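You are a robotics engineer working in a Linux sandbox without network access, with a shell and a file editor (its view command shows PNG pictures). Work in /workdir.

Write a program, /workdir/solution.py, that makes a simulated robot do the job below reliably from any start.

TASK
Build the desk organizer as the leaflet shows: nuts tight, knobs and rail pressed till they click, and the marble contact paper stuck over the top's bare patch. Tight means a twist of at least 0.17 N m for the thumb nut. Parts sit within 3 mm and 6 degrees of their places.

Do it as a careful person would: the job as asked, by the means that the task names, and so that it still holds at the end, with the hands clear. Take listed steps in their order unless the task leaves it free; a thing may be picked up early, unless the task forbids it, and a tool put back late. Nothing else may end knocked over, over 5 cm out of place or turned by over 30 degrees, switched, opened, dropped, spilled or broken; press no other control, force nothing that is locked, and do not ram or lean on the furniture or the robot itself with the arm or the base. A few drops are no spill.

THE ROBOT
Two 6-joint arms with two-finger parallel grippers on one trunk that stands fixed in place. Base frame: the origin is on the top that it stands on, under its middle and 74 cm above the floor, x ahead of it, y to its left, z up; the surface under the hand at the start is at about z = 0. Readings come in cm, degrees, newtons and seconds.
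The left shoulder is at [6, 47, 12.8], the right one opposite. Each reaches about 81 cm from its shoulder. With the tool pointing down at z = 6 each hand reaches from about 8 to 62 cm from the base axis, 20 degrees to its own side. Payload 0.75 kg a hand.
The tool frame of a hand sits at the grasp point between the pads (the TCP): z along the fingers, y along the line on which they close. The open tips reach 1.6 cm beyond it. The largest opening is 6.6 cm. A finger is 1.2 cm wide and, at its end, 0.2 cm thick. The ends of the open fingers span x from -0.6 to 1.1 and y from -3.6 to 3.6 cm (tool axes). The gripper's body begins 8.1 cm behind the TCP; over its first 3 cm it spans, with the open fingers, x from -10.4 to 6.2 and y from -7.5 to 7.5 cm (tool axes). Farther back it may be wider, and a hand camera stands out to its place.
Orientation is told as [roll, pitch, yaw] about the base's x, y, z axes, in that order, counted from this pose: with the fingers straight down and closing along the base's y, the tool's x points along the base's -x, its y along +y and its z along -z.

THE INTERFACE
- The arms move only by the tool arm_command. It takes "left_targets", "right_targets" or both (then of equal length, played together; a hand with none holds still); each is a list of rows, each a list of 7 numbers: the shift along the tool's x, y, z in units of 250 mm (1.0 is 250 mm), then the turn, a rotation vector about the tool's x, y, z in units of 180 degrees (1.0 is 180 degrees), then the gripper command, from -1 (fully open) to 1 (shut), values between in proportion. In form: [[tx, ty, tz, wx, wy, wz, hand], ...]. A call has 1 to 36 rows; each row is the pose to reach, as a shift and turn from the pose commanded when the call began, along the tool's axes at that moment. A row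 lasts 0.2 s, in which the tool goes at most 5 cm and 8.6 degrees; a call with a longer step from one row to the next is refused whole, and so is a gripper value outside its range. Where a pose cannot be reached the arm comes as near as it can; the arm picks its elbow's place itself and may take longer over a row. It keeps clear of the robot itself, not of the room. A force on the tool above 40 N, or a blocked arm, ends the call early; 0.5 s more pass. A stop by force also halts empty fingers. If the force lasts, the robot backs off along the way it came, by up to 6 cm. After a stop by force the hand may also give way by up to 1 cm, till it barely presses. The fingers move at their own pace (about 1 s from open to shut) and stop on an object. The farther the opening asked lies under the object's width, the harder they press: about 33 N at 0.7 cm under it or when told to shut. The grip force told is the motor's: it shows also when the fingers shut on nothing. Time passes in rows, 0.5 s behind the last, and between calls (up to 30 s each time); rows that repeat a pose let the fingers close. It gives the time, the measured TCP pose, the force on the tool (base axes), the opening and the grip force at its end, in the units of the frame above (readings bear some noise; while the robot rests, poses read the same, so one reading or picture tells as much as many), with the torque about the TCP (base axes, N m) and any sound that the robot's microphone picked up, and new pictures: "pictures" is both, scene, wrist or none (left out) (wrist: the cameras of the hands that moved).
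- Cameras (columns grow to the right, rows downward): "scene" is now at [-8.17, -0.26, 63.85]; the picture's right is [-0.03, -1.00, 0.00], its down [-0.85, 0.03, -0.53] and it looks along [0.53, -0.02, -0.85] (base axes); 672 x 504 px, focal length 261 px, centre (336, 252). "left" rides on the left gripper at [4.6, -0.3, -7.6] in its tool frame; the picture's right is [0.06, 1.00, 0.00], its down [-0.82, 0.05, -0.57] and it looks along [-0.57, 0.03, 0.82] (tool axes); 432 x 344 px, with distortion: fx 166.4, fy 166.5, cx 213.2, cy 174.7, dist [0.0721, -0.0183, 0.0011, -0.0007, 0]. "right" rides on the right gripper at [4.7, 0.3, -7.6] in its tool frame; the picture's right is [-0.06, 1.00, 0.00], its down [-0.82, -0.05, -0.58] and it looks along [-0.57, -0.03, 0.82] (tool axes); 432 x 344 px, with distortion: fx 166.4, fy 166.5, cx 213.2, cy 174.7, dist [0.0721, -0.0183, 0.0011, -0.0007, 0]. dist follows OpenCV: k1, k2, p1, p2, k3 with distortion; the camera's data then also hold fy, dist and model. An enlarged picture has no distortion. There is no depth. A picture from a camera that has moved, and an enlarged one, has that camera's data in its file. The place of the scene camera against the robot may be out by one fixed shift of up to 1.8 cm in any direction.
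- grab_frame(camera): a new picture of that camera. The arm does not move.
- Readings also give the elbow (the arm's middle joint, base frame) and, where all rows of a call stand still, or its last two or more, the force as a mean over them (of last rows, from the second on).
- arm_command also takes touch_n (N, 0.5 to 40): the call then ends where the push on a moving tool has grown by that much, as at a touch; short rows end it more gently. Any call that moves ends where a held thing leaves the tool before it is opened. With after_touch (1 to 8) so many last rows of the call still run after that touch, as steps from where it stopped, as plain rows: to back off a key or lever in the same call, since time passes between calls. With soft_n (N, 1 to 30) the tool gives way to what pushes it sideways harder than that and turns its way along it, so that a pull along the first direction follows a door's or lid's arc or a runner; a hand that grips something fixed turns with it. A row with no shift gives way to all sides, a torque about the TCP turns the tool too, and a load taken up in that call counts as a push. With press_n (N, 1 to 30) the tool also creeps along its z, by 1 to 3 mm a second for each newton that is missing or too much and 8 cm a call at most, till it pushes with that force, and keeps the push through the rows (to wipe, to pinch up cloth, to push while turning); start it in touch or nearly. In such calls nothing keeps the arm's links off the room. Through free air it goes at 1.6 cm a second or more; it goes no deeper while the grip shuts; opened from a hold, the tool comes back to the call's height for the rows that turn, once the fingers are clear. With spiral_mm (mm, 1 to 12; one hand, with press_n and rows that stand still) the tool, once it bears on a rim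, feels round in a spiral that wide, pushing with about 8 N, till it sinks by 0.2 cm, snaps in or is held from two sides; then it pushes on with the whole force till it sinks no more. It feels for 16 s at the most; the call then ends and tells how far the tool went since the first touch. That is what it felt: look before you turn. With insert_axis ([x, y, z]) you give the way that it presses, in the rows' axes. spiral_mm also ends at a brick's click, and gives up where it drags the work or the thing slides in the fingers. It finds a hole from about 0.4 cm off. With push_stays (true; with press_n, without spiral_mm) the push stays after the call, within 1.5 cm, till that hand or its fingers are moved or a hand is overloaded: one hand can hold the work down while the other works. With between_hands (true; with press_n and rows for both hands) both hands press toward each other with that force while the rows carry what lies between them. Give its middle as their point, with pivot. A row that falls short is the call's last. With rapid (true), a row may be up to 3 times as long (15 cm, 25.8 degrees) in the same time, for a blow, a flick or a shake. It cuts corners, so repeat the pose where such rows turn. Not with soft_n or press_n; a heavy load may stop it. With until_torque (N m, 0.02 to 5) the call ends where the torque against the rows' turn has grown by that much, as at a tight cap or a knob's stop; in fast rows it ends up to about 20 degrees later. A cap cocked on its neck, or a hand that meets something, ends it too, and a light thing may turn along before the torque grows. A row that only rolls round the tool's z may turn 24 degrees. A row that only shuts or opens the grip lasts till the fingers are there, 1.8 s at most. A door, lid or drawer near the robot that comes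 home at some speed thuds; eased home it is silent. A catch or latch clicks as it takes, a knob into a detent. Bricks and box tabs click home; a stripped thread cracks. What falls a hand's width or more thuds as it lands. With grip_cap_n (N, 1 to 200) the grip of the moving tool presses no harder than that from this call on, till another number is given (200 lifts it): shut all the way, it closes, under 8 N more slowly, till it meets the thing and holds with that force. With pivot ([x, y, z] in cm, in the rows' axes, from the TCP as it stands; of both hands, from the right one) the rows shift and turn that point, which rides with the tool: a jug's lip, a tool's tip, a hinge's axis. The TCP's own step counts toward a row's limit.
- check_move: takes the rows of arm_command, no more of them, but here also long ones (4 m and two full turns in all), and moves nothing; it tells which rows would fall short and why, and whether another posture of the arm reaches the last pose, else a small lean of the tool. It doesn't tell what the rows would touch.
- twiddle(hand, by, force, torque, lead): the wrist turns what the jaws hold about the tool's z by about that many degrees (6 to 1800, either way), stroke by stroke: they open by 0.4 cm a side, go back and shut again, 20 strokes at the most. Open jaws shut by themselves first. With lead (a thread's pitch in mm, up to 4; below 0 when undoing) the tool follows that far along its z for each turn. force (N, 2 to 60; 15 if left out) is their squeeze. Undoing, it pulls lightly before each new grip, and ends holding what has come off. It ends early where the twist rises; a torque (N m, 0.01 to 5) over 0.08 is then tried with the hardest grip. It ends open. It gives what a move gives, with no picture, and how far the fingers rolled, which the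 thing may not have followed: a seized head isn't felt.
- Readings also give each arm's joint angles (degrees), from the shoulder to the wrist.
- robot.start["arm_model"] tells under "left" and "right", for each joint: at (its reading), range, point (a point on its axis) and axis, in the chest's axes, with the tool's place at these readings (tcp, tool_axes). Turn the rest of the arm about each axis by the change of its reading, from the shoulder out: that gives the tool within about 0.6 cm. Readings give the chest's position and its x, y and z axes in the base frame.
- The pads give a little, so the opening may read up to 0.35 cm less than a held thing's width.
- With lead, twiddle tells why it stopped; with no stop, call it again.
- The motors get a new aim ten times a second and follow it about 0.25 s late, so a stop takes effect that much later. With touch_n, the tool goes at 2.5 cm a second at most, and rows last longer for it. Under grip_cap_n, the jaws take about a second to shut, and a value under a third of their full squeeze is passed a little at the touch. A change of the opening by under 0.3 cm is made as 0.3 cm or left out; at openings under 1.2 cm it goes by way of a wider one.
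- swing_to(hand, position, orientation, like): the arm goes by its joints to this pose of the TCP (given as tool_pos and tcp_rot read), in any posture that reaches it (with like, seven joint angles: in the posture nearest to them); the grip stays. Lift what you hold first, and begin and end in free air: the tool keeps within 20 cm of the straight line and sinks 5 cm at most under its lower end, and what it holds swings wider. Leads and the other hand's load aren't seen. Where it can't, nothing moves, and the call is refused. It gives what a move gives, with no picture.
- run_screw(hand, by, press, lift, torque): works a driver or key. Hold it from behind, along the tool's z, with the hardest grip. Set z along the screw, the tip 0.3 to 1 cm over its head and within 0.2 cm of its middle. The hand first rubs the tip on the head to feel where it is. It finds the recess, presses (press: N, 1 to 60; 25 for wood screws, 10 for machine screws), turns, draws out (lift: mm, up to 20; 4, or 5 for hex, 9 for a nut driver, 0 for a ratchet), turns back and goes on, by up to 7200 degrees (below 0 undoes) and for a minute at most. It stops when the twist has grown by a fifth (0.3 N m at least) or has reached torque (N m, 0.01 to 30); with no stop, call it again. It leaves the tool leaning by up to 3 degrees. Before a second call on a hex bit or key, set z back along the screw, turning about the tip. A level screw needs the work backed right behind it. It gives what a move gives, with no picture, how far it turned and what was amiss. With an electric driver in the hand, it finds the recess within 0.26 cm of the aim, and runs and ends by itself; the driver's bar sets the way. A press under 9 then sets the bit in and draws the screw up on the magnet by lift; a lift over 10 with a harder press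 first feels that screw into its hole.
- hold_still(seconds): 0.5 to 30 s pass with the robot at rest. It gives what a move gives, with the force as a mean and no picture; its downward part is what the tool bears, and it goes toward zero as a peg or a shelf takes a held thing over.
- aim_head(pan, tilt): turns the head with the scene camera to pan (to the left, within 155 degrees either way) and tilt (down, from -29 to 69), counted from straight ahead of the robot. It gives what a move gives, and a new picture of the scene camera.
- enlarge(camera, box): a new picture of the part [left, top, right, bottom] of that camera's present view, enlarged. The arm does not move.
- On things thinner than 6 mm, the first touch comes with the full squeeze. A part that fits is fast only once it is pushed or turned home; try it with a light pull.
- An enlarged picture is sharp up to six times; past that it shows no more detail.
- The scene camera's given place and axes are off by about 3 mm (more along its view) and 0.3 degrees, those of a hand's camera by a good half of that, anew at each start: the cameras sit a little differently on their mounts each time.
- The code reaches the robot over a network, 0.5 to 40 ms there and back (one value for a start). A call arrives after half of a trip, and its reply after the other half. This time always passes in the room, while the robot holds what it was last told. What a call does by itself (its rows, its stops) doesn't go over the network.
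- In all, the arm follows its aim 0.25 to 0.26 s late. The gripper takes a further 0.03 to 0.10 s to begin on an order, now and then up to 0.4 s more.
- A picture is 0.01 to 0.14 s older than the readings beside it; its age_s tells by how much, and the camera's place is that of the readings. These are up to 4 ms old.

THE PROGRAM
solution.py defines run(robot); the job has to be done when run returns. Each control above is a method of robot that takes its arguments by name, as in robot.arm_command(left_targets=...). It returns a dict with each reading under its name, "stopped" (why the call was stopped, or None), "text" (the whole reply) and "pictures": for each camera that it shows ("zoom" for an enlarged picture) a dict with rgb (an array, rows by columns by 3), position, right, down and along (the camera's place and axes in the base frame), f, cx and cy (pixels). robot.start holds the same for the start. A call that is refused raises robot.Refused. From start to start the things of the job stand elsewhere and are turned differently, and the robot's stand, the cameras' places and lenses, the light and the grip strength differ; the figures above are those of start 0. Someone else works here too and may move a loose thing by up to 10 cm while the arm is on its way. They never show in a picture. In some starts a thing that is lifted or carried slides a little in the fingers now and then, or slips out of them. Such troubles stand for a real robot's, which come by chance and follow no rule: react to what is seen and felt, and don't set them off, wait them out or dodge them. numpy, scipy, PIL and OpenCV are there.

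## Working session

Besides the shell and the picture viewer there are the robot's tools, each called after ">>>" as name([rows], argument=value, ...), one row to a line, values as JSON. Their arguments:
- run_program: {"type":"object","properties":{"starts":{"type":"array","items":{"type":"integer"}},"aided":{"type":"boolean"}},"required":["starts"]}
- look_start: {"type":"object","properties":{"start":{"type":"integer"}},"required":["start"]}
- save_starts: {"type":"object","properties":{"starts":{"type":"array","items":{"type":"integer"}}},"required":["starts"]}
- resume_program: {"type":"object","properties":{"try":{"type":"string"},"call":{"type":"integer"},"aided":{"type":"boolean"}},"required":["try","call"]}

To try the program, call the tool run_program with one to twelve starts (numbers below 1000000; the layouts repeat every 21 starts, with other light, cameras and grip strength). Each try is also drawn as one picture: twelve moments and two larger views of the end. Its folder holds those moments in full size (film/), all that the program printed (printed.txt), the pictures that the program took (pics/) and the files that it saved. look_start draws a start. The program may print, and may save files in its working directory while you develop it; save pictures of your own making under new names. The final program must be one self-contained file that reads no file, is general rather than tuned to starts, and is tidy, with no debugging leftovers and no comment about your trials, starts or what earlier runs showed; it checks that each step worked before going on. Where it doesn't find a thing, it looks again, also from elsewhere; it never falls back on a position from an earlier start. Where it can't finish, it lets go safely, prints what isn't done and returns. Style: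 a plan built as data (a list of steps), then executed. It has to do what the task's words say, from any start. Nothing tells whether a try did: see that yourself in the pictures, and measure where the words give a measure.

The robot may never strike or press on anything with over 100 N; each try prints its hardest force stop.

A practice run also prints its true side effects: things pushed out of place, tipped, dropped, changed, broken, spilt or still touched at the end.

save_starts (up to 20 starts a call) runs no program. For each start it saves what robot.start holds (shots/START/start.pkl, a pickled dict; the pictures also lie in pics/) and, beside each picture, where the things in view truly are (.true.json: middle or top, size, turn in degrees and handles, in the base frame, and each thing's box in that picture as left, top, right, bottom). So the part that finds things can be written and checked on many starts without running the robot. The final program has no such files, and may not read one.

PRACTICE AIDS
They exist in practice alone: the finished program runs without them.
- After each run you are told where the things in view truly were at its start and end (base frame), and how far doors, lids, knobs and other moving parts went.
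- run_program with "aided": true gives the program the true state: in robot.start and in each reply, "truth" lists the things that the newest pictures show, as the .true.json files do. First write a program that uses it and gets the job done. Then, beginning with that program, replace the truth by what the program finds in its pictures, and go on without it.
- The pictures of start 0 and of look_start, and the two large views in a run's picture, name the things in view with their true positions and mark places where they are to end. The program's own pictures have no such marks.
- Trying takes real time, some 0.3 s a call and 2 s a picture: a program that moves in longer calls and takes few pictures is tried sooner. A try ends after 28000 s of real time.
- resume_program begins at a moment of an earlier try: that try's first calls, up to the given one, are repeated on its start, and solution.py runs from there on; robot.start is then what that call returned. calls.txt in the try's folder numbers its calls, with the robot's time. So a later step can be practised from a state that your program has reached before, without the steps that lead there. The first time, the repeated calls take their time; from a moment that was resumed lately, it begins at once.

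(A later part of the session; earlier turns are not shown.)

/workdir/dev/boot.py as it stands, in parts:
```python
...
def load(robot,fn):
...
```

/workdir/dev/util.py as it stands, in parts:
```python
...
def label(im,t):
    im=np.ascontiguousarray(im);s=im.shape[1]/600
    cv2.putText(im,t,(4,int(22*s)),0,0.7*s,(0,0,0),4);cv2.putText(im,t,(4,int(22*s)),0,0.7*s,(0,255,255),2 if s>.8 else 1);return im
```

```bash
cd /workdir; cat src/h_steps.py
```

```text
from g_skills import *


# ----------------------------------------------------------------------------
# The steps of the leaflet.
# ----------------------------------------------------------------------------

TIGHT = 0.17
ROLL_FRICTION = 0.13


def best_base_pose(desk):
    """Where the base had best stand so that the arms can bring every part to it."""
    model = copy.copy(desk)
    model.base, roof = Part("base", desk.base.pose), Part("top", np.eye(4), TOP_SEAT)
    model.parts = furniture = desk.of_kind("rack", "stand", "block")
    places, halves = zip(*model.blocks(), *desk.fixtures)
    jobs = [(step, part, all_stops(model, part, take_site(part), desk.arms, 9.0))
            for step in PLAN if step.skill in (fit_wall, fit_top, lay_paper, fit_rail) for part in desk.of_kind(step.kind)[:1]]

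    def guess(T):
        room = distances(desk.base.corners(T), places, halves).min()
        return norm([(T[0, 3] - 30) / 5, (T[1, 3] - 1) / 8]) + 2 * ramp(room, 2.5, 0) ** 2 + 30 * (room < 0.7)

    def trial(T):
        model.parts = [*furniture, model.base, roof]
        model.set_base(T)
        knobs = [all_stops(model, Part("knob", np.eye(4)), seat_site("knob", T @ step.seat), desk.arms, 0.0)
                 for step in PLAN if step.skill is fit_knob]
        costs = [stops[0].cost if stops else 25 for stops in knobs]
        for step, part, takes in jobs:
            model.parts = [*furniture, model.base] + [roof] * (step.kind not in PANELS)
            costs.append(min(direct_leg(model, part, takes, seat_site(step.kind, T @ step.seat))[0], 9 if step.kind == "rail" else 25))
        note('trial', T[:2, 3], yaw_of(T), np.array(costs))
        return sum(costs) + (0 if T is desk.base.pose else 4 + guess(T) / 2 + abs(yaw_of(T) + 90) / 20)

    options = [(trial(desk.base.pose) + 20 * (abs(wrap(yaw_of(desk.base.pose) + 70)) > 45), desk.base.pose)]
    for yaw in (-90, -75, -60, -45) if options[0][0] > 16 else ():
        T = min((flat_pose(x, y, yaw) for x in range(18, 35) for y in range(-12, 9)), key=guess)
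        options.append((trial(T), T))
    return min(options, key=lambda option: option[0])[1]


def set_out_base(desk, kind, _seat):
    target = best_base_pose(desk)
    if target is not desk.base.pose:
        set_down(desk, *fetch(desk, kind, seat_site(kind, target)))
    for arm in desk.arms:
        retire(desk, arm)
    if not desk.measure([desk.look(desk.base.corners(), border=2)], {desk.base: 1.5}):
        raise Trouble("the base is not where it was put")


def fit_wall(desk, kind, seat):
    """Dips one corner into the slot, draws it against the slot's side and then its end, and lowers the other corner."""
    job = Fitting(desk, kind, desk.base, seat)
    arm, half = job.arm, SHAPES[kind].boxes[0][1]
    signs = np.array([-1 if apply(job.stop.hold.tool, PAD)[0] > 0.5 else 1, np.sign(job.stop.spin[1, 1]), 1])
    corner = half * signs * [1, 1, -1]

    def tipped(x, y, z, lean, dip):
        return (pose(signs * [x, y, z + SLOT_DEPTH]) @ turn_about(corner, EY, signs[0] * dip)
                @ turn_about(corner, EX, -signs[1] * lean))

    dip, inset = 4, -0.3 if kind == "upright" else -0.2
    arm.move(job.tool(tipped(-0.45, inset, 1.5, WALL_LEAN, dip)), rest=1)
    job.watch(job.part.corners(shift(z=0.8)), job.place[:3, 1])
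    for beyond in (0.3, 0.45, 0.2, 0.35):
        slide = beyond + (0.2 if kind == "upright" else 0.6)
        for doubt, height in ((1.3, 0.5), (0.3, 0.2)):
            job.look(doubt)
            job.line_up(tipped(-0.45, inset, height, WALL_LEAN, dip), 0.08, point=corner)
        way = [(-0.45, inset, -0.3, WALL_LEAN, dip)] + [(-0.45, beyond, -0.5, WALL_LEAN, dip)] * 2 + [(-0.45, 0.15, -0.6, 1, dip)]
        way += [(slide, 0, -0.5, 0, dip), (slide, 0, -0.6, 0, 2), (0.6 * slide, 0, -0.8, 0, 0), (0.1, 0, -0.95, 0, 0)]
        way += [(0.1, 0, -0.7, -0.8 * (kind == "back"), 0)]
        for point in way:
            arm.move(job.tool(tipped(*point)), speed=2)
            note('    way', point, (job.offset(corner) - SLOT_DEPTH * EZ) * signs)
        job.look(0.6)
        note('  down', job.offset(corner) * signs, job.offset(corner * [-1, 1, 1]) * signs)
        if max(job.offset(corner * [k, 1, 1])[2] for k in (-1, 1)) < 0.3:
            return job.let_go()
        TRUTH(desk, kind)
        arm.move(lifted(arm.tool, 1.5), job.tool(tipped(-0.45, inset, 1.0, WALL_LEAN, dip)), rest=1, speed=4)
    raise Trouble(f"the {kind} does not go into its slot")


def dab(desk, top, spots, depth=0.4):
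    """Presses the shut fingertips on these spots of the top, one after the other."""
    middle = np.append(np.mean(spots, axis=0), 0.4)
    moves = [pose(top.pose[:3, :3] @ (np.append(spot, 0.4) - middle)) for spot in spots]
    stop = reach_for(desk, top, touches(middle, -EZ, (0, 12, 24)), [lifted(move, 1) for move in moves[::3]])
    desk.measure([desk.look(top.corners(), eye) for eye in (stop.arm, None)], {desk.base: 0.6} | ({top: 0.5} if top.seat[2, 3] > ROOF - 0.2 else {}))
    stop.arm.move(*(lifted(move @ top.pose @ stop.hold.tool, height) for move in moves
                    for height in (0.6, 0.6, -depth, -depth, 0.6)), stop.arm.exit, speed=9, rest=1)
    return [desk.look(top.corners(), eye) for eye in (stop.arm, None)]


def fit_top(desk, kind, seat):
    """Threads the top onto the studs, front edge down, and lets it slide off the fingers."""
    job = Fitting(desk, kind, desk.base, seat)
    job.arm.move(job.tool(shift(z=3.0) @ turn(EX, 8)), rest=1)
    job.watch(job.part.corners(shift(z=1.1)), EZ)
    job.eyes = [job.helper, None] if job.helper in job.eyes else [None]
    for doubt in (1.3, 0.3):
        job.look(doubt)
        job.line_up(shift(z=2.1) @ turn(EX, 8), 0.05, 0.3)
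    job.arm.move(job.tool(shift(z=1.45) @ turn(EX, 8)), job.tool(shift(z=1.15) @ turn(EX, 10)), speed=2)
    job.let_go(shift(z=0.4))


def seat_top(desk, kind, seat):
    top = desk.seated(kind, seat)
    TRUTH(desk, kind)
    views = dab(desk, top, [(0, 2), (-5, 0), (5, 0)], 0.5 + (top.seat - seat)[2, 3])
    desk.put(top, desk.base.pose @ seat)
    if not desk.measure(views, {desk.base: 0.4, top: 0.4}):
        raise Trouble("the top does not lie on the studs")
    check_seat(desk, top, desk.base.pose @ seat)


def true_back(desk, kind, seat):
    """The back panel leans in its slot till the nuts clamp it: a fingertip stands it upright."""
    back = desk.seated(kind, seat)
    desk.put(back, desk.base.pose @ seat)
    outward = desk.base.pose[:3, 1]
    stop = reach_for(desk, back, [hold for x in (-5, 0, 5) for hold in touches([x, 0.2, 0.7], -EY, (45, 55, 65))], [pose(2 * outward)], lead=pose(outward))
    arm = stop.arm
    arm.move(pose(1.5 * outward) @ stop.tool, rest=1)
    desk.measure([desk.look(desk.base.corners(), eye) for eye in (arm, None)], {desk.base: 0.6})
    SNAP(desk, back.corners(), [arm], 'back')
    T = pose(-0.08 * outward) @ back.pose @ stop.hold.tool
    arm.move(pose(0.3 * outward) @ T, speed=2)
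    arm.settle(T, TIP, tolerance(outward, 0.3, 0.04, 2), 3)
    arm.move(pose(1.5 * outward) @ T, arm.exit, speed=5)


def regrip(arm, middle, angle):
    """Takes hold of a nut anew, with the wrist rolled to this angle."""
    if arm.width < 2.1:
        raise Trouble("the fingers came off the nut")
    arm.grip(NUT_HOLD.opening)
    arm.roll(angle - arm.rolled)
    arm.settle(frame(middle, -EZ, arm.tool[:3, 1]), np.zeros(3), tolerance(EZ, 0.1, 0.15, 1.5), 3)
    if arm.grip(0.0) < 2.1:
        raise Trouble("the fingers missed the nut")


def wind(arm, strokes):
    """Turns the nut between the fingers clockwise, in short bites once it resists. Tells whether it came up tight."""
    middle, free, bites = arm.tool[:3, 3].copy(), [ROLL_FRICTION] * 5, []
    for _ in range(strokes):
        regrip(arm, middle, 90 * (len(bites) % 2) - 160)
        middle[2] = max(middle[2] - 0.07, ROOF + NUT_HOLD.tool[2, 3] - 0.1)
        if bites:
            middle[:2] = arm.tool[:2, 3]
        while arm.rolled < 125:
            torque = arm.roll(39.5)[arm.name + "_torque"][2]
            if torque > np.median(free) + 0.7 * TIGHT:
                bites.append(torque - np.median(free))
                note('  bite', arm.name, arm.rolled, np.median(free), bites[-1], arm.width, arm.tool[:3, 3] - middle, arm.heard)
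                break
            free = [*free, torque][:13]
        if np.greater(bites, 1.15 * TIGHT).sum() >= 6:
            return True
    return False


def start_nut(desk, kind, seat):
    """Sets a nut on its stud and runs it most of the way down; one nut tightened alone would lever the top up."""
    job = Fitting(desk, kind, desk.base, seat)
    job.hover(STUD_TOP - ROOF + 0.2, border=5)
    job.feel_in(STUD_TOP - ROOF, 0.3)
    job.release(shift(z=0.2))
    wind(job.arm, 4)
    job.let_go(shift(z=0.2))
    job.look(0.4, 5)
    check_seat(desk, job.part, job.place, 0.45)


def tighten_nuts(desk, kind, _seat):
    """Each hand takes a nut. While one turns, the other holds the organizer, with its long side turned away."""
    nuts, angles = sorted(desk.of_kind(kind), key=lambda nut: -nut.pose[1, 3]), {}
    for arm in desk.arms:
        retire(desk, arm)
    for arm, nut, other in zip(desk.arms, nuts, nuts[::-1]):
        desk.put(nut, pose(nut.pose[:3, 3]))
        reach_for(desk, nut, [NUT_HOLD], arms=[arm])
        desk.measure([desk.look(nut.corners(), eye, 5) for eye in (arm, None)], {desk.base: 0.5, nut: 0.5})
        x, y, _ = apply(inv(arm.tool), other.pose[:3, 3])
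        arm.hold, angles[arm] = NUT_HOLD, np.clip(wrap(arm.rolled + np.degrees(np.arctan2(y, x))), -155, 155)
        arm.roll(angles[arm] - arm.rolled)
        T = frame(apply(nut.pose, NUT_HOLD.tool[:3, 3]), -EZ, arm.tool[:3, 1])
        arm.exit = lifted(T, 3)
        arm.move(T, speed=4)
        arm.settle(T, np.zeros(3), tolerance(EZ, 0.06, 0.1, 1.0))
        arm.grip(0.0)
    for arm in desk.arms:
        middle = np.append(arm.tool[:2, 3], ROOF + NUT_HOLD.tool[2, 3])
        if not wind(arm, 25):
            raise Trouble("a nut does not come up tight")
        regrip(arm, middle, angles[arm])
    for arm, nut in zip(desk.arms, nuts):
        nut.seat[2, 3] = ROOF
        let_go(arm)


def lay_paper(desk, kind, seat):
    """Trails the sheet onto the top on its far edge, where the glue does not take, lines it up and lays it flat."""
    job = Fitting(desk, kind, desk.seated("top", TOP_SEAT), inv(TOP_SEAT) @ seat)
    arm = job.arm
    job.part.grasp = inv(lifted(job.stop.tool, -1.2)) @ job.place
    arm.move(*(job.tool(move) for move in TRAIL[::-1]), speed=6, rest=2)
    job.watch(job.part.corners(TRAIL[0]), EZ)
    job.eyes = [job.helper, None] if job.helper in job.eyes else [None]
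    job.look(1.2)
    for _ in range(5):
        if max(norm(job.offset(PAPER_EDGE + x * EX)[:2]) for x in (-7, 7)) > 0.07:
            job.line_up(TRAIL[0], 0.035, 0.2, PAPER_EDGE)
            job.look()
    TRUTH(desk, kind)
    arm.move(job.tool(page(7)), job.tool(page(-2)), speed=2, rest=4)
    TRUTH(desk, kind)
    job.release()
    arm.opening, arm.exit = 1.2, None
    arm.move(lifted(arm.tool, 0.2), rest=3)
    arm.back_off(3.5)
    job.look(0.4)


def smooth_paper(desk, kind, seat):
    """Dabs the sheet down all over, from the middle outwards."""
    paper, top = desk.seated(kind, seat), desk.seated("top", TOP_SEAT)
    spots = [(side * x, PATCH_Y + y) for side in (-1, 1) for x in np.linspace(0.8, 7, 5) for y in (-1.8, 1.8)]
    desk.measure(dab(desk, top, spots), {desk.base: 0.4, paper: 0.6})
    check_seat(desk, paper, top.pose @ inv(TOP_SEAT) @ seat)


def fit_rail(desk, kind, seat):
    """Sets the pegs into their holes. The bar slips in the fingers before they click, so the tips press on its collars."""
    job = Fitting(desk, kind, desk.seated("top", TOP_SEAT), inv(TOP_SEAT) @ seat)
    job.hover(PEG + 0.2, angle=0.25)
    job.feel_in(PEG, 0.22, wiggle=0.6)
    job.part.clicked = press(job.arm, PAD, -EZ, (8, 14))
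    job.arm.push(PAD, 0 * EZ)
    job.let_go(shift(z=0.1))
    job.look()
    check_seat(desk, job.part, job.place, 0.35)


def click_rail(desk, kind, seat):
    rail = desk.seated(kind, seat)
    for x in (-7, 7, -7):
        if not rail.clicked:
            stop = reach_for(desk, rail, fan([x, 0, 1.95], -EZ, EY, 0.6, 1.6, (-12, 0, 12)))
            arm, arm.hold = stop.arm, stop.hold
            desk.measure([desk.look(rail.corners(), eye, 3) for eye in (arm, None)], {desk.base: 0.5})
            T = rail.pose @ stop.hold.tool
            arm.move(T, speed=5)
            arm.settle(T, TIP, tolerance(EZ, 0.06, 0.1, 1.5))
            arm.grip(0.0)
            rail.clicked = press(arm, TIP, -EZ, (20, 27, 33, 38, 43))
            arm.push(TIP, 0 * EZ)
            let_go(arm)
    if not rail.clicked:
        raise Trouble("the rail did not click")


def fit_drawer(desk, kind, seat):
    """Steers one back corner into the bay, then the other, and slides the drawer in as far as the fingers allow."""
    job = Fitting(desk, kind, desk.base, seat)
    arm, corner = job.arm, np.array([3.5, 0, -4.85])
    arm.move(job.tool(shift(0, 0.5, 11.2)), rest=1)
    job.watch(job.part.corners(shift(z=8)), EZ)
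    job.look(0.8)

    def steered(x, z, yaw):
        return shift(x, 0.3, z) @ turn_about(corner, EY, yaw)

    job.line_up(steered(-0.2, 10.1, 5), 0.06, point=corner)
    job.look()
    way = [(-0.2, 9.3, 5)] * 2 + [(0.15, 9.3, 5)] * 2 + [(0.15, 8.3, 4), (0.05, 7.3, 0)]
    end = (inv(job.place) @ job.stop.place)[2, 3]
    arm.move(*(job.tool(steered(*point)) for point in way), speed=2.5)
    job.look(0.4)
    if job.offset()[2] > 8.2:
        raise Trouble("the drawer caught on its bay")
    arm.move(job.tool(shift(0, 0.15, end)), speed=4)
    job.let_go(shift(z=job.offset()[2]))


def shut_drawer(desk, kind, seat):
    """Pushes with the fingertips: upright while the drawer is far out, then slanting to get under the top's edge."""
    drawer, outward = desk.seated(kind, seat), -desk.base.pose[:3, 1]
    for height, leans, short in ((0.2, (60, 70), 2.2), (-1.3, (40, 50, 60), -0.3)):
        out = (inv(seat) @ drawer.seat)[2, 3]
        if short > 0 and out < short + 1:
            continue
        way = [pose((max(short, 0) - out) * outward), pose(outward)]
        stop = reach_for(desk, drawer, touches([0, height, 4.85], -EZ, leans), way, lead=pose(outward))
        desk.measure([desk.look(desk.base.corners(), eye) for eye in (stop.arm, None)], {desk.base: 0.5})
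        T = desk.base.pose @ seat @ shift(z=short) @ stop.hold.tool
        stop.arm.move(pose(outward) @ drawer.pose @ stop.hold.tool, T, T, pose(outward) @ T, speed=4)
        stop.arm.back_off(3)
        desk.put(drawer, desk.base.pose @ seat @ shift(z=max(short + 0.3, 0)))


def fit_knob(desk, kind, seat):
    """Presses a knob into a drawer while the other hand holds the organizer down."""
    drawer, top = desk.seated("drawer", seat), desk.of_kind("top")[0]
    job = Fitting(desk, kind, drawer, shift(z=4.85 - PEG))
    job.hover(PEG + 0.25, angle=1.0)
    stop = reach_for(desk, top, touches([seat[0, 3] - MIDDLE, 0.5, 0.4], -EZ, (0, 15, 30)), arms=[job.helper])
    job.helper.move(lifted(stop.tool, -0.1), speed=3)
    job.helper.push(TIP, -22 * EZ)
    job.eyes = [job.arm, None, job.helper]
    job.look()
    job.line_up(shift(z=PEG + 0.2), 0.035, 1.0)
    job.feel_in(PEG, 0.2)
    snapped = press(job.arm, job.part.grasp[:3, 3], -job.place[:3, 2], (5, 8, 11, 14, 17))
    job.arm.push(job.part.grasp[:3, 3], 0 * EZ)
    job.look()
    if not snapped:
        raise Trouble("the knob did not click")
    job.let_go()
    job.helper.move(job.helper.exit)


def fit_cup(desk, kind, seat):
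    job = Fitting(desk, kind, desk.base, seat)
    job.hover(DECK - seat[2, 3] + 0.2)
    job.feel_in(DECK - seat[2, 3], 0.25)
    job.let_go()
    job.look()
    check_seat(desk, job.part, job.place)


# ----------------------------------------------------------------------------
# The plan, and its execution.
# ----------------------------------------------------------------------------

@dataclass
class Step:
    name: str
    skill: object
    kind: str
    seat: np.ndarray = None


def build_plan():
    sides = (("left", -1), ("right", 1))
    back, paper, rail = shift(MIDDLE, 4.9, 3.8), shift(MIDDLE, PATCH_Y, ROOF), shift(MIDDLE, RAIL_Y, ROOF - PEG)
    bays = [(side, shift(MIDDLE + 4 * k, -0.2, DECK + 2.35) @ turn(EX, 90)) for side, k in sides]
    return [
        Step("set out the base", set_out_base, "base"),
        *(Step(f"fit the {side} upright", fit_wall, "upright", flat_pose(MIDDLE + 8 * k, -0.4, -90 if k < 0 else 90, 3.8))
          for side, k in (("left", -1), ("middle", 0), ("right", 1))),
        Step("fit the back panel", fit_wall, "back", back),
        Step("lay the top on", fit_top, "top", TOP_SEAT),
        Step("press the top down", seat_top, "top", TOP_SEAT),
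        *(Step(f"start the {side} nut", start_nut, "nut", shift(MIDDLE + k * STUD_X, 0, ROOF)) for side, k in sides),
        Step("tighten the nuts", tighten_nuts, "nut"),
        Step("lay the paper over the patch", lay_paper, "paper", paper),
        Step("press the paper down", smooth_paper, "paper", paper),
        Step("set the rail on", fit_rail, "rail", rail),
        Step("press the rail home", click_rail, "rail", rail),
        *(Step(f"{verb} the {side} drawer in", skill, "drawer", bay)
          for side, bay in bays for verb, skill in (("slide", fit_drawer), ("push", shut_drawer))),
        *(Step(f"press the {side} knob in", fit_knob, "knob", bay @ shift(z=4.85 - PEG)) for side, bay in bays),
        Step("set the tall cup in", fit_cup, "tall cup", shift(12.5, 2.9, 1.0)),
        Step("set the short cup in", fit_cup, "short cup", shift(12.5, -2.9, 1.0)),
    ]


PLAN = build_plan()


def clear_view(desk):
    """Takes both arms to rest, the higher hand first."""
    for arm in sorted(desk.arms, key=lambda arm: -arm.tool[2, 3]):
        with contextlib.suppress(Trouble):
            retire(desk, arm)
    for arm in desk.arms:
        retire(desk, arm)


def withdraw(desk):
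    """Takes both hands out of the work, with whatever they still hold."""
    for arm in desk.arms:
        if arm.held and arm.width < arm.hold.width - 0.35:
            arm.held = None
        if not arm.held and arm.width > 0.2:
            arm.grip(min(arm.width + 1.2, OPEN))
        if arm.exit is not None:
            with contextlib.suppress(Trouble):
                arm.move(arm.exit, speed=4)
    for arm in sorted(desk.arms, key=lambda arm: -arm.tool[2, 3]) * 2:
        with contextlib.suppress(Trouble):
            retire(desk, arm)


def SNAP(*_):
    pass


TRUTH = SNAP
```

```bash
cd /workdir; cat dev/devrun.py dev/boot.py dev/fake.py dev/ed.py dev/util.py; cat solution.py; cat notes.sh dev/rep.py
```

```text
from boot import *
import h_steps,g_skills
h_steps.SNAP=snap;h_steps.TRUTH=show_truth
BLOCK={0:(235,99,0),1:(245,89,0),2:(240,120,0),3:(245,124,0),4:(255,132,0),5:(255,98,0),6:(244,69,0),7:(224,112,8),8:(224,132,4),9:(224,152,2),10:(228,128,-30),11:(225,90,0),12:(245,102,-14),13:(194,156,0),14:(212,94,8),15:(235,124,3),16:(238,97,0),17:(231,123,0),18:(251,65,0),19:(234,104,0)}
def dev_run(robot,resume=None,first=0,last=99,skip=(),stop=True):
    if resume: desk=load(robot,resume)
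    else:
        s0=robot.start['pictures']['scene']
        desk=boot(robot)
        v=View(s0,camera_pose(s0));u=BLOCK[START%21];p=v.on_level(np.array([u[0]+90,u[1]+110.]),1.8)
        desk.parts.append(Part('block',flat_pose(p[0],p[1],-90+u[2])))
        b=desk.parts[-1];desk.measure([desk.look(b.corners(),border=3)],{b:2.5})
    desk.fixtures.append((shift(87,0,58),[20,100,50]))
    for k,step in enumerate(h_steps.PLAN):
        if k<first or k>last or k in skip: continue
        import io,contextlib
        with contextlib.redirect_stdout(io.StringIO()): save(desk,f's{k}')
        e_shop.note(f'#### {k} {step.name} call {desk.robot.n} t {desk.robot.t}')
        for attempt in range(2):
            try:
                step.skill(desk,step.kind,step.seat);clear_view(desk);ok=True;break
            except Exception as e:
                ok=False
                print(k,step.name,'FAILED',repr(e)[:150],'call',desk.robot.n);e_shop.note(traceback.format_exc(limit=-3))
                snap(desk,desk.base.corners(),[None],f'fail{k}',6)
                show_truth(desk,step.kind)
                if stop: return
                if attempt==0 and stop is None: withdraw(desk);break
                withdraw(desk)
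        show_truth(desk,step.kind,rel=step.kind!='base')
    save(desk,'end')
import sys,pickle,os,time,traceback
sys.path.insert(0,'/workdir/dev')
from util import *
import e_shop
START=int(os.getcwd().split('start')[-1].split('_')[0]) if 'start' in os.getcwd() else -1
KIND={'organizer base':'base','short upright':'upright','back panel':'back','top panel':'top','little drawer':'drawer','tall cup':'tall cup','short cup':'short cup','marble contact paper':'paper','thumb nut':'nut','drawer knob':'knob','brass rail':'rail'}
class Proxy:
    def __init__(s,robot,n=0):
        s.r=robot;s.start=robot.start;s.Refused=robot.Refused;s.n=n;s.truth=robot.start.get('truth');s.f=open('log.txt','a');s.t=0
    def __getattr__(s,name):
        def call(**k):
            brief={a:(len(b) if 'targets' in a else np.round(b,1).tolist() if isinstance(b,list) else b) for a,b in k.items()}
            try: r=getattr(s.r,name)(**k)
            except s.Refused as e:
                s.f.write(f'   REFUSED {name} {brief} {e}\n');s.f.flush();raise
            s.n+=1;s.last=r;s.t=r.get('time_s',s.t)
            if r.get('truth'): s.truth=r['truth']
            extra=[l for l in r['text'].splitlines() if not l.startswith(('left_','right_','chest','head pan','time_s')) and 'pics/' not in l] if name!='enlarge' else ''
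            s.f.write(f"{s.n} t{s.t} {name} {brief} {r['stopped'] or ''} {' | '.join(extra)[:400]}\n");s.f.flush()
            return r
        return call
def from_truth(desk,truth):
    for t in truth:
        k=KIND.get(t['name'])
        if not k: continue
        x,y,z=t['centre'];yaw=t['yaw'];foot=t['foot_top_z'][0]
        P=flat_pose(x,y,yaw,z if k in('upright','back','top','paper') else 4.85 if k=='drawer' else foot)
        if k=='rail' and t['tilt']>45: P=flat_pose(x,y,yaw)@STANCES['rail'][0]
        if k=='top': desk.parts.append(Part('rack',flat_pose(x,y,yaw)));P=P@turn(EX,90)
        if k=='paper': desk.parts.append(Part('stand',P@shift(0,1.7,-6)))
        desk.parts.append(Part(k,P))
        if k=='base': desk.base=desk.parts[-1]
def save(desk,name):
    r=desk.robot
    for o in (desk,*desk.arms): o.robot=None
    pickle.dump((r.n,desk),open(name+'.pkl','wb'))
    for o in (desk,*desk.arms): o.robot=r
    print('saved',name,'call',r.n,'t',r.t)
def load(robot,fn):
    n,desk=pickle.load(open(fn,'rb'));r=Proxy(robot,n)
    desk.left.partner,desk.right.partner=desk.right,desk.left
    if not hasattr(desk,'greys'): desk.greys={'scene':[],'left':[],'right':[]}
    for a in desk.arms:
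        if a.hold is not None:
            for hs in HOLDS.values():
                for h in hs:
                    if np.allclose(h.tool,a.hold.tool) and h.width==a.hold.width: a.hold=h
    for o in (desk,*desk.arms): o.robot=r
    return desk
def boot(robot,cached=True):
    robot=Proxy(robot);desk=Desk(robot)
    for a in desk.arms: a.swing(Arm.REST)
    desk.scene=robot.aim_head(pan=0,tilt=55)['pictures']['scene']
    from_truth(desk,robot.truth)
    fn=f'/workdir/cache/cal{START}.pkl'
    if cached and os.path.exists(fn):
        desk.left.errors,desk.right.errors,desk.scene_errors=pickle.load(open(fn,'rb'))
        for a in desk.arms: a.tool=a.tool_at(a.q)
    else:
        keep=[p.pose.copy() for p in desk.parts]
        desk.calibrate()
        print('base',desk.base.pose[:2,3],yaw_of(desk.base.pose),'true',keep[0][:2,3],yaw_of(keep[0]))
        for p,k in zip(desk.parts[1:],keep[1:]): p.pose=k
        pickle.dump((desk.left.errors,desk.right.errors,desk.scene_errors),open(fn,'wb'))
    return desk
def truth(desk,*kinds,rel=True):
    tr=desk.robot.grab_frame(camera='scene')['truth']
    B=[t for t in tr if t['name']=='organizer base'];B=flat_pose(*B[0]['centre'][:2],B[0]['yaw']) if B and rel else np.eye(4)
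    for t in tr:
        if KIND.get(t['name']) in kinds: print('  TRUE',KIND[t['name']],np.round(apply(inv(B),t['centre']),2),'yaw',round(wrap(t['yaw']-yaw_of(B))),'tilt',t['tilt'],t['foot_top_z'])
COUNT=[0]
def show(ss,x):
    os.makedirs('fits',exist_ok=True)
    vs=[]
    for s in ss:
        if not any(s.view is v for v in vs): vs.append(s.view)
    for v in vs:
        COUNT[0]+=1;cv2.imwrite(f'fits/{COUNT[0]:03d}.jpg',label(draw([s for s in ss if s.view is v],x,1.5 if v.size[0]<500 else 1),str(COUNT[0])))
e_shop.SHOW=show
def record(desk,views,doubts):
    os.makedirs('rec',exist_ok=True);r=desk.robot
    for o in (desk,*desk.arms): o.robot=None
    keep=desk.scene,desk.lenses;desk.scene=desk.lenses=None
    for v in views: v._log=None
    pickle.dump((desk,views,doubts),open(f'rec/{COUNT[0]+1:03d}.pkl','wb'))
    desk.scene,desk.lenses=keep
    for o in (desk,*desk.arms): o.robot=r
    note('  [fit %d call %d]'%(COUNT[0]+1,r.n))
e_shop.RECORD=record
import builtins
def quiet(*words):
    with open('notes.txt','a') as f: print(*(np.round(w,2) if isinstance(w,(np.ndarray,float)) else w for w in words),file=f)
if START>=0:
    for m in list(sys.modules.values()):
        if getattr(m,'note',None) is e_shop.note and m is not e_shop: m.note=quiet
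    e_shop.note=note=quiet
def snap(desk,pts,eyes,name,border=2):
    os.makedirs('snap',exist_ok=True)
    for e in eyes:
        v=desk.look(pts,e,border);COUNT[0]+=1
        cv2.imwrite(f'snap/{COUNT[0]:03d}_{name}.png',v.rgb[...,::-1]);pickle.dump(v,open(f'snap/{COUNT[0]:03d}_{name}.pkl','wb'))
def show_truth(desk,*kinds,rel=True):
    import io,contextlib
    b=io.StringIO()
    with contextlib.redirect_stdout(b): truth(desk,*kinds,rel=rel)
    note(b.getvalue().rstrip())
# kinematic stand-in for the robot: checks planning on the saved layouts
import sys;sys.path.insert(0,'/workdir/dev')
from boot import *
import h_steps,g_skills,f_plan
class Fake:
    class Refused(Exception): pass
    def __init__(s,n):
        s.start=pickle.load(open(f'/workdir/shots/{n}/start.pkl','rb'));s.t=0;s.state=dict(s.start)
    def set(s,arm,aim,near):
        s.aims[arm.name]=aim;q=arm.kin.nearest(aim,near)
        if q is None: print('UNREACHABLE aim');q=near
        q=q+arm.sag(q);T=arm.kin.forward(q);h=arm.name
        s.state.update({h+'_tool_pos':T[:3,3],h+'_tcp_rot':Rotation.from_matrix((T@TOOL_DOWN)[:3,:3]).as_euler('xyz',degrees=True),h+'_joint angles':np.insert(q,2,0),'text':'heard: snap','stopped':None})
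    def arm_command(s,left_targets=None,right_targets=None,**k):
        arm=s.desk.left if left_targets else s.desk.right;rows=left_targets or right_targets;s.t+=.5+.2*len(rows)
        s.set(arm,s.aims[arm.name]@twist(np.array(rows[-1][:6])*[25,25,25,180,180,180]),arm.goal)
        s.state[arm.name+'_grip_width']=max(arm.opening,s.w.get(arm.name,0) if arm.held or s.picking else 2.4 if any(f.name in('regrip','tighten_nuts','wind') for f in traceback.extract_stack()) else 0)
        s.state[arm.name+'_torque']=[0,0,.5 if any(f.name=='tighten_nuts' for f in traceback.extract_stack()) else .1]
        return s.state
    def swing_to(s,hand,position,orientation,like):
        s.set(getattr(s.desk,hand),pose(position,Rotation.from_euler('xyz',orientation,degrees=True).as_matrix())@TOOL_DOWN,np.array(like)[Kinematics.JOINTS]);return s.state
Arm.BAND=Arm.BAND*0
Desk.look=lambda *a,**k:None
Desk.measure=lambda s,v,d:True
real=g_skills.pick
def fpick(desk,part,stop):
    r=desk.robot;r.picking=True;r.w[stop.arm.name]=stop.hold.width-.1
    try: real(desk,part,stop)
    finally: r.picking=False
g_skills.pick=fpick
def layout(n):
    T={}
    for c in ['scene','left','right']:
        for t in json.load(open(f'/workdir/shots/{n}/pics/000_{c}.true.json'))['things']:
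            if not any(u['name']==t['name'] and norm(np.subtract(u['centre'],t['centre']))<.5 for u in T.values()): T[len(T)]=t
    T=list(T.values())
    if n==4: T.append(dict(name='drawer knob',centre=[55,-33,1.3],yaw=0,tilt=0,foot_top_z=[0,2]))
    if n==7: T.append(dict(name='thumb nut',centre=[45,-25,1.1],yaw=0,tilt=0,foot_top_z=[0,2]))
    return T
BLOCK={0:(235,99,0),1:(245,89,0),2:(240,120,0),3:(245,124,0),4:(255,132,0),5:(255,98,0),6:(244,69,0),7:(224,112,8),8:(224,132,4),9:(224,152,2),10:(228,128,-30),11:(225,90,0),12:(245,102,-14),13:(194,156,0),14:(212,94,8),15:(235,124,3),16:(238,97,0),17:(231,123,0),18:(251,65,0),19:(234,104,0)}
def make(n):
    r=Fake(n);desk=r.desk=Desk(r);r.aims={};r.w={};r.picking=False
    for a in desk.arms: a.swing(Arm.REST)
    from_truth(desk,layout(n))
    v=View(desk.scene,desk.scene_pose());u=BLOCK[n];p=v.on_level(np.array([u[0]+90,u[1]+110.]),1.8)
    desk.parts.append(Part('block',flat_pose(p[0],p[1],-90+u[2])))
    return desk
if __name__=='__main__':
    LAST=[];ras=f_plan.all_stops
    def fas(*a): LAST.append(a);return ras(*a)
    for m in (f_plan,g_skills,h_steps): m.all_stops=fas
    verbose='-v' in sys.argv
    for n in [int(a) for a in sys.argv[1:] if a.isdigit()]:
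        log=[]
        def nt(*w):
            if verbose and not w[0].startswith(' '): print(*(np.round(x,1) if isinstance(x,(np.ndarray,float)) else x for x in w))
            if w[0]=='leg': log.append(f"{w[1][:4]}{'' if w[2] else '*'}{w[3][0].upper()}{w[4]:.0f}")
            if w[0]=='trial': log.append(f'<{w[1][0]:.0f},{w[1][1]:.0f},{w[2]:.0f}:{w[3].sum():.0f}>')
            if w[0]=='park': log.append('PARK:'+w[1])
            if w[0]=='reach': log.append(f"({w[2][0].upper()}{w[3]:.0f})")
        for m in (e_shop,g_skills,h_steps,f_plan): m.note=nt
        desk=make(n);t0=time.process_time()
        for step in build_plan():
            t=time.process_time()
            try: step.skill(desk,step.kind,step.seat);clear_view(desk)
            except Exception as e:
                log.append(f'\n   !!{step.name}: {e!r}\n')
                if verbose or not isinstance(e,(Trouble,ValueError)): traceback.print_exc(limit=-4)
                if '-w' in sys.argv:
                    import why
                    print(step.name,e,'base',desk.base.pose[:2,3],[(p.kind,p.pose[:3,3].round(),round(yaw_of(p.pose))) for p in desk.loose(*SMALL) if p.kind==step.kind or p.kind in str(e)])
                    for a in LAST[-2:]: print(a[1].kind,a[2].places[0][:3,3]);why.why(*a[:4],short=True)
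                    break
                for a in desk.arms: a.held=None;a.swing(Arm.REST)
                if step.seat is not None and desk.loose(step.kind):
                    desk.loose(step.kind)[0].seat=step.seat;desk.set_base(desk.base.pose)
            if time.process_time()-t>6: log.append(f'[{time.process_time()-t:.0f}s]')
        print(n,' '.join(l for l in log if not (l[-1] in '0123' and not l[-2].isdigit()) and not (l[0]=='(' and l[-2] in '0123')),f'sim {desk.robot.t:.0f} cpu {time.process_time()-t0:.0f}',flush=True)
def sub(fn,a,b):
    fn='/workdir/'+(fn if '/' in fn or '.' in fn else 'src/'+fn+'.py')
    s=open(fn).read(); assert s.count(a)==1,(fn,a,s.count(a)); open(fn,'w').write(s.replace(a,b))
def between(fn,a,b,new):
    fn='/workdir/'+(fn if '/' in fn or '.' in fn else 'src/'+fn+'.py')
    s=open(fn).read(); assert s.count(a)==1,(fn,a,s.count(a)); i=s.index(a); j=s.index(b,i+1) if b else len(s); open(fn,'w').write(s[:i]+new+s[j:])
import sys,pickle,json,glob,os;sys.path.insert(0,'/workdir/src')
from h_steps import *
np.set_printoptions(precision=3,suppress=True,linewidth=200)
def tool(r,h): return pose(r[h+'_tool_pos'],Rotation.from_euler('xyz',r[h+'_tcp_rot'],degrees=True).as_matrix())@TOOL_DOWN
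def draw(ss,x,sc=1,im=None,gain=1):
    v=ss[0].view
    if im is None: im=cv2.resize(np.clip(v.rgb[...,::-1]*float(gain),0,255).astype(np.uint8),None,fx=sc,fy=sc,interpolation=cv2.INTER_CUBIC).copy()
    for s in ss:
        if not s.count: continue
        uv=(v.pixels(apply(s.relative(x),s.points))+.5)*sc-.5
        for p,t in zip(uv,s.trust): cv2.circle(im,tuple(int(round(a*16)) for a in p),12,(255,255,0) if t>.4 else (0,0,255),-1,cv2.LINE_AA,4)
    return im
def mont(ims,cols,W=None,fn='/workdir/m.png'):
    W=W or 1344//cols; H=int(W*.78)
    out=np.zeros((H*((len(ims)+cols-1)//cols),W*cols,3),np.uint8)
    for k,i in enumerate(ims):
        s=min(H/i.shape[0],W/i.shape[1]); i=cv2.resize(i,None,fx=s,fy=s,interpolation=cv2.INTER_AREA if s<1 else cv2.INTER_CUBIC)[:H,:W]
        out[k//cols*H:k//cols*H+i.shape[0],k%cols*W:k%cols*W+i.shape[1]]=i
    cv2.imwrite(fn,out)
def label(im,t):
    im=np.ascontiguousarray(im);s=im.shape[1]/600
    cv2.putText(im,t,(4,int(22*s)),0,0.7*s,(0,0,0),4);cv2.putText(im,t,(4,int(22*s)),0,0.7*s,(0,255,255),2 if s>.8 else 1);return im
import sys;sys.path.insert(0,'/workdir/dev')
from devrun import *
def run(robot):
    robot=Proxy(robot);desk=Desk(robot)
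    for a in desk.arms: a.swing(Arm.REST)
    r=robot.aim_head(pan=0,tilt=55);desk.scene=r['pictures']['scene'];tr=r['truth']
    view=desk.overview()
    for o in (desk,*desk.arms): o.robot=None
    pickle.dump((desk,view,tr),open(f'/workdir/cache/over{START}.pkl','wb'))
# notes.sh FROM TO RUN...
a=$1;b=$2;shift;shift
for d in "$@"; do echo == $d; awk -v a=$a -v b=$b 'BEGIN{k=a} /^####/{k=$2} k>=a&&k<=b' runs/$d/notes.txt | grep -vE '^cal|^errors|\[fit|^(left|right)_|^chest|^head|  measure|^ *~|^ *\^|^$|Traceback|devrun|step.skill|raise Tr' | sed 's/  */ /g;s/\[ /[/g;s/ \]/]/g;s/\b0\./\./g' | cut -c1-170; done
import sys;sys.path.insert(0,'/workdir/dev')
from util import *
import e_shop
IMS=[]
def show(ss,x):
    vs=[]
    for s in ss:
        if not any(s.view is v for v in vs): vs.append(s.view)
    for v in vs: IMS.append(draw([s for s in ss if s.view is v],x,1.5 if v.size[0]<500 else 1))
e_shop.SHOW=show
def rec(run,n):
    return pickle.load(open(f'/workdir/runs/{run}/rec/{n:03d}.pkl','rb'))
def rect(v,T,xr,yr,s=150,step=.2):
    xs=np.arange(xr[0],xr[1],1/s);ys=np.arange(yr[1],yr[0],-1/s)
    P=np.stack([*np.meshgrid(xs,ys),np.zeros((len(ys),len(xs)))],-1)
    im=cv2.remap(v.rgb[...,::-1].copy(),v.project(apply(T,P)).astype(np.float32),None,cv2.INTER_CUBIC);o=im.copy()
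    for k in range(-100,100):
        c=(255,255,0) if k%5 else (0,0,255)
        cv2.line(o,(int((k*step-xr[0])*s),0),(int((k*step-xr[0])*s),9999),c);cv2.line(o,(0,int((yr[1]-k*step)*s)),(9999,int((yr[1]-k*step)*s)),c)
    return cv2.addWeighted(im,.7,o,.3,0)
if __name__=='__main__':
    for n in sys.argv[2:]:
        desk,views,doubts=rec(sys.argv[1],int(n));desk.measure(views,doubts)
    mont(IMS,3)
```

```bash
cd /workdir/dev; cat > ov.py <<'E'
import sys;sys.path.insert(0,'/workdir/dev')
from util import *
def over(n): return pickle.load(open(f'/workdir/cache/over{n}.pkl','rb'))
if __name__=='__main__':
    d,v,t=over(int(sys.argv[1]));cv2.imwrite('/workdir/m.png',v.rgb[...,::-1])
    for u in t: print(u['name'],u['centre'],u['size'],u['yaw'],u['tilt'])
E
python3 ov.py 21
```

```text
organizer base [32.0, 0.7, 4.2] [31.0, 12.0, 8.4] -87.0 0
short upright [27.4, 40.1, 3.6] [9.4, 0.8, 5.6] -81.0 0
short upright [29.4, 27.7, 3.6] [9.4, 0.8, 5.6] -81.0 0
short upright [32.9, 34.6, 3.6] [9.4, 0.8, 5.6] -81.0 0
back panel [37.5, 35.4, 3.6] [16.8, 0.4, 5.6] -81.0 0
top panel [42.0, 36.1, 6.6] [22.8, 11.6, 0.8] -81.0 90
little drawer [48.3, -28.7, 4.9] [7.0, 4.7, 9.7] 103.0 0
little drawer [32.0, -45.2, 4.9] [7.0, 4.7, 9.7] -179.0 0
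tall cup [16.0, -27.1, 4.5] [4.4, 4.4, 9.0] -104.0 0
short cup [8.9, -7.8, 2.3] [4.4, 4.4, 4.5] -84.0 0
marble contact paper [35.8, -26.8, 6.0] [15.6, 7.4, 0.0] -98.0 0
thumb nut [22.2, -8.1, 1.1] [2.5, 2.5, 2.1] 173.0 0
thumb nut [63.0, -26.9, 1.1] [2.5, 2.5, 2.1] 103.0 0
drawer knob [19.3, 10.4, 1.3] [1.8, 1.8, 2.6] 72.0 0
brass rail [49.3, -5.3, 2.1] [15.1, 1.1, 4.1] 46.0 0Traceback (most recent call last):
  File "/workdir/dev/ov.py", line 6, in <module>
    for u in t: print(u['name'],u['centre'],u['size'],u['yaw'],u['tilt'])
                                            ~^^^^^^^^
KeyError: 'size'
```

View /workdir/m.png

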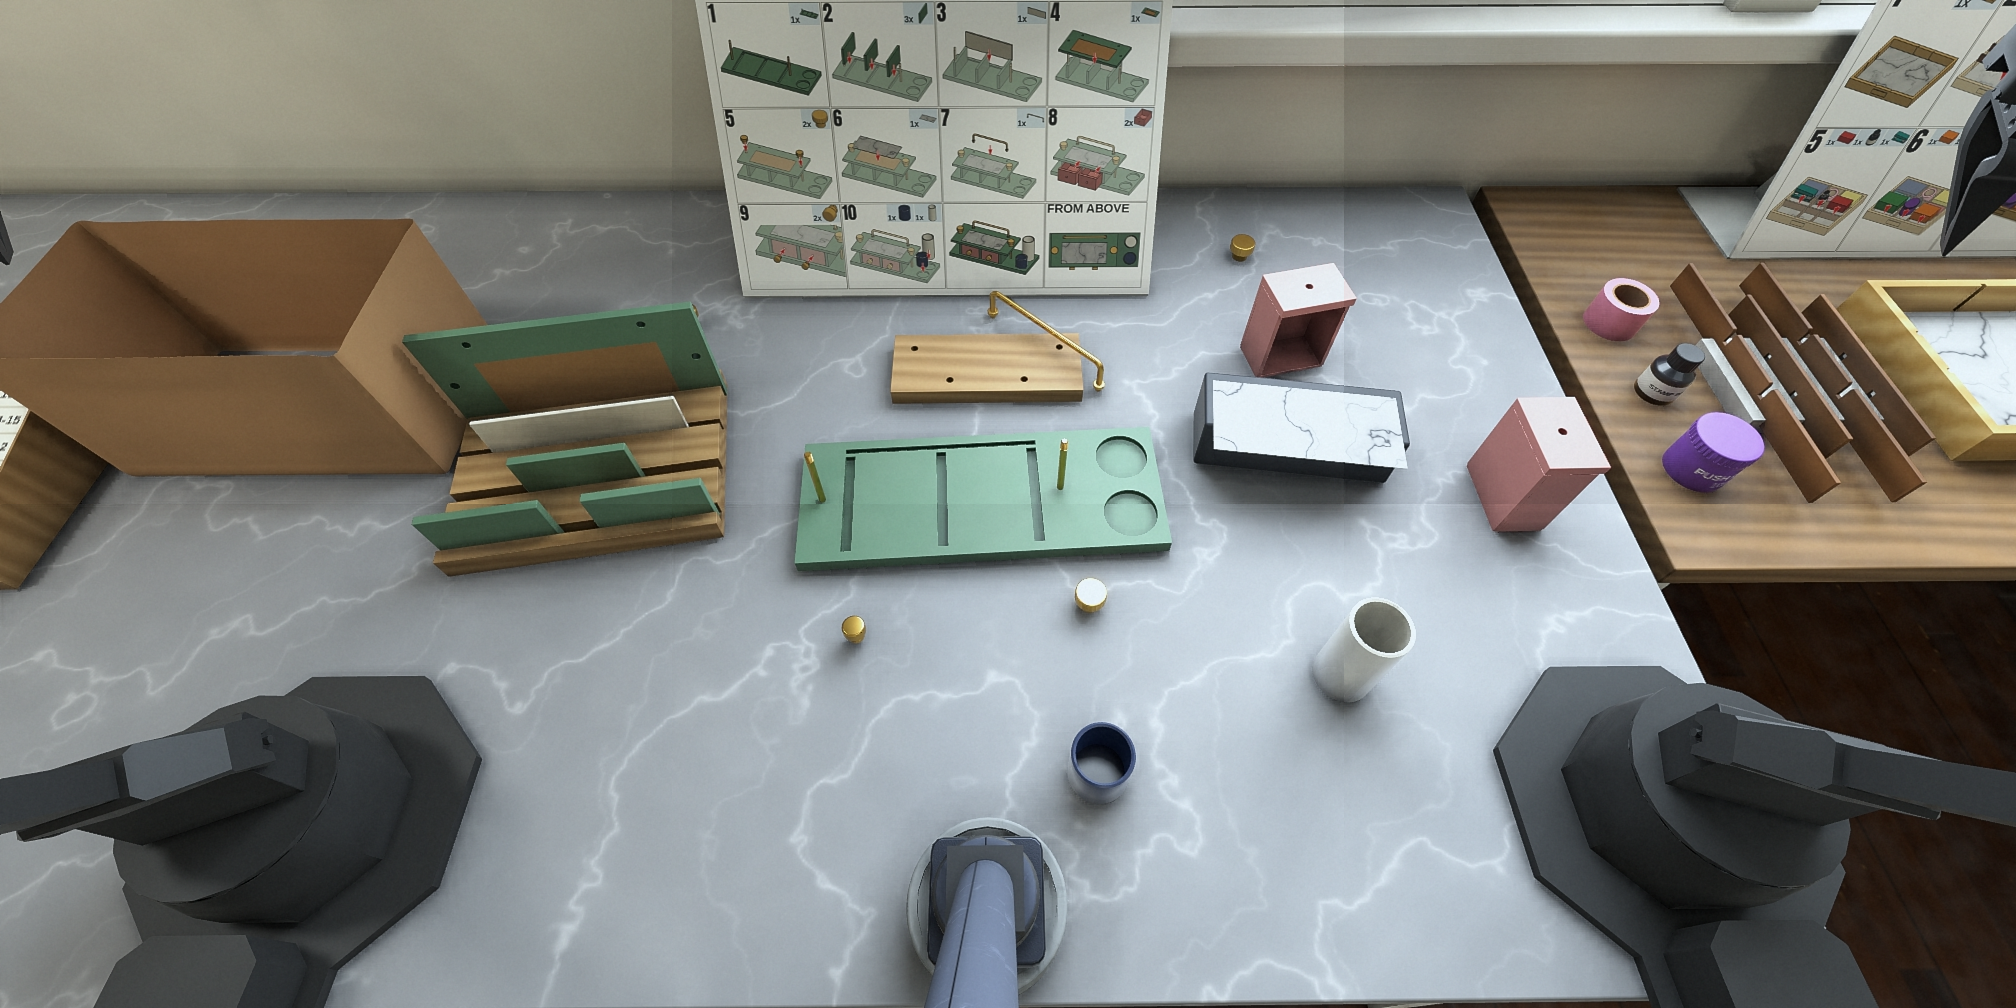

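```bash
cd /workdir/dev; cat > /tmp/a.py <<'E'
from ov import *
ims=[]
for n in range(21,41):
    d,v,t=over(n)
    if n in(21,22): 
        for u in t:
            if 'size' not in u or u['name'] not in ('organizer base','short upright','back panel','top panel','little drawer','tall cup','short cup','marble contact paper','thumb nut','drawer knob','brass rail'): print(n,{k:w for k,w in u.items() if k!='box'})
    ims.append(label(v.rgb[:850,:,::-1],str(n)))
for k in range(2):
    out=np.vstack([np.hstack([cv2.resize(i,None,fx=.47,fy=.47,interpolation=cv2.INTER_AREA) for i in ims[10*k+2*r:10*k+2*r+2]]) for r in range(5)])
    cv2.imwrite(f'/workdir/m{k+1}.png',out)
E
python3 - < /tmp/a.py
```

```text
21 {'name': 'kraft bag', 'centre': [42.8, 62.5, 6.4], 'corners': [[35.3, 76.5, 12.0], [35.3, 48.5, 0.0], [50.3, 48.5, 2.7], [50.3, 76.5, 0.0]], 'top_z': 16.0}
```

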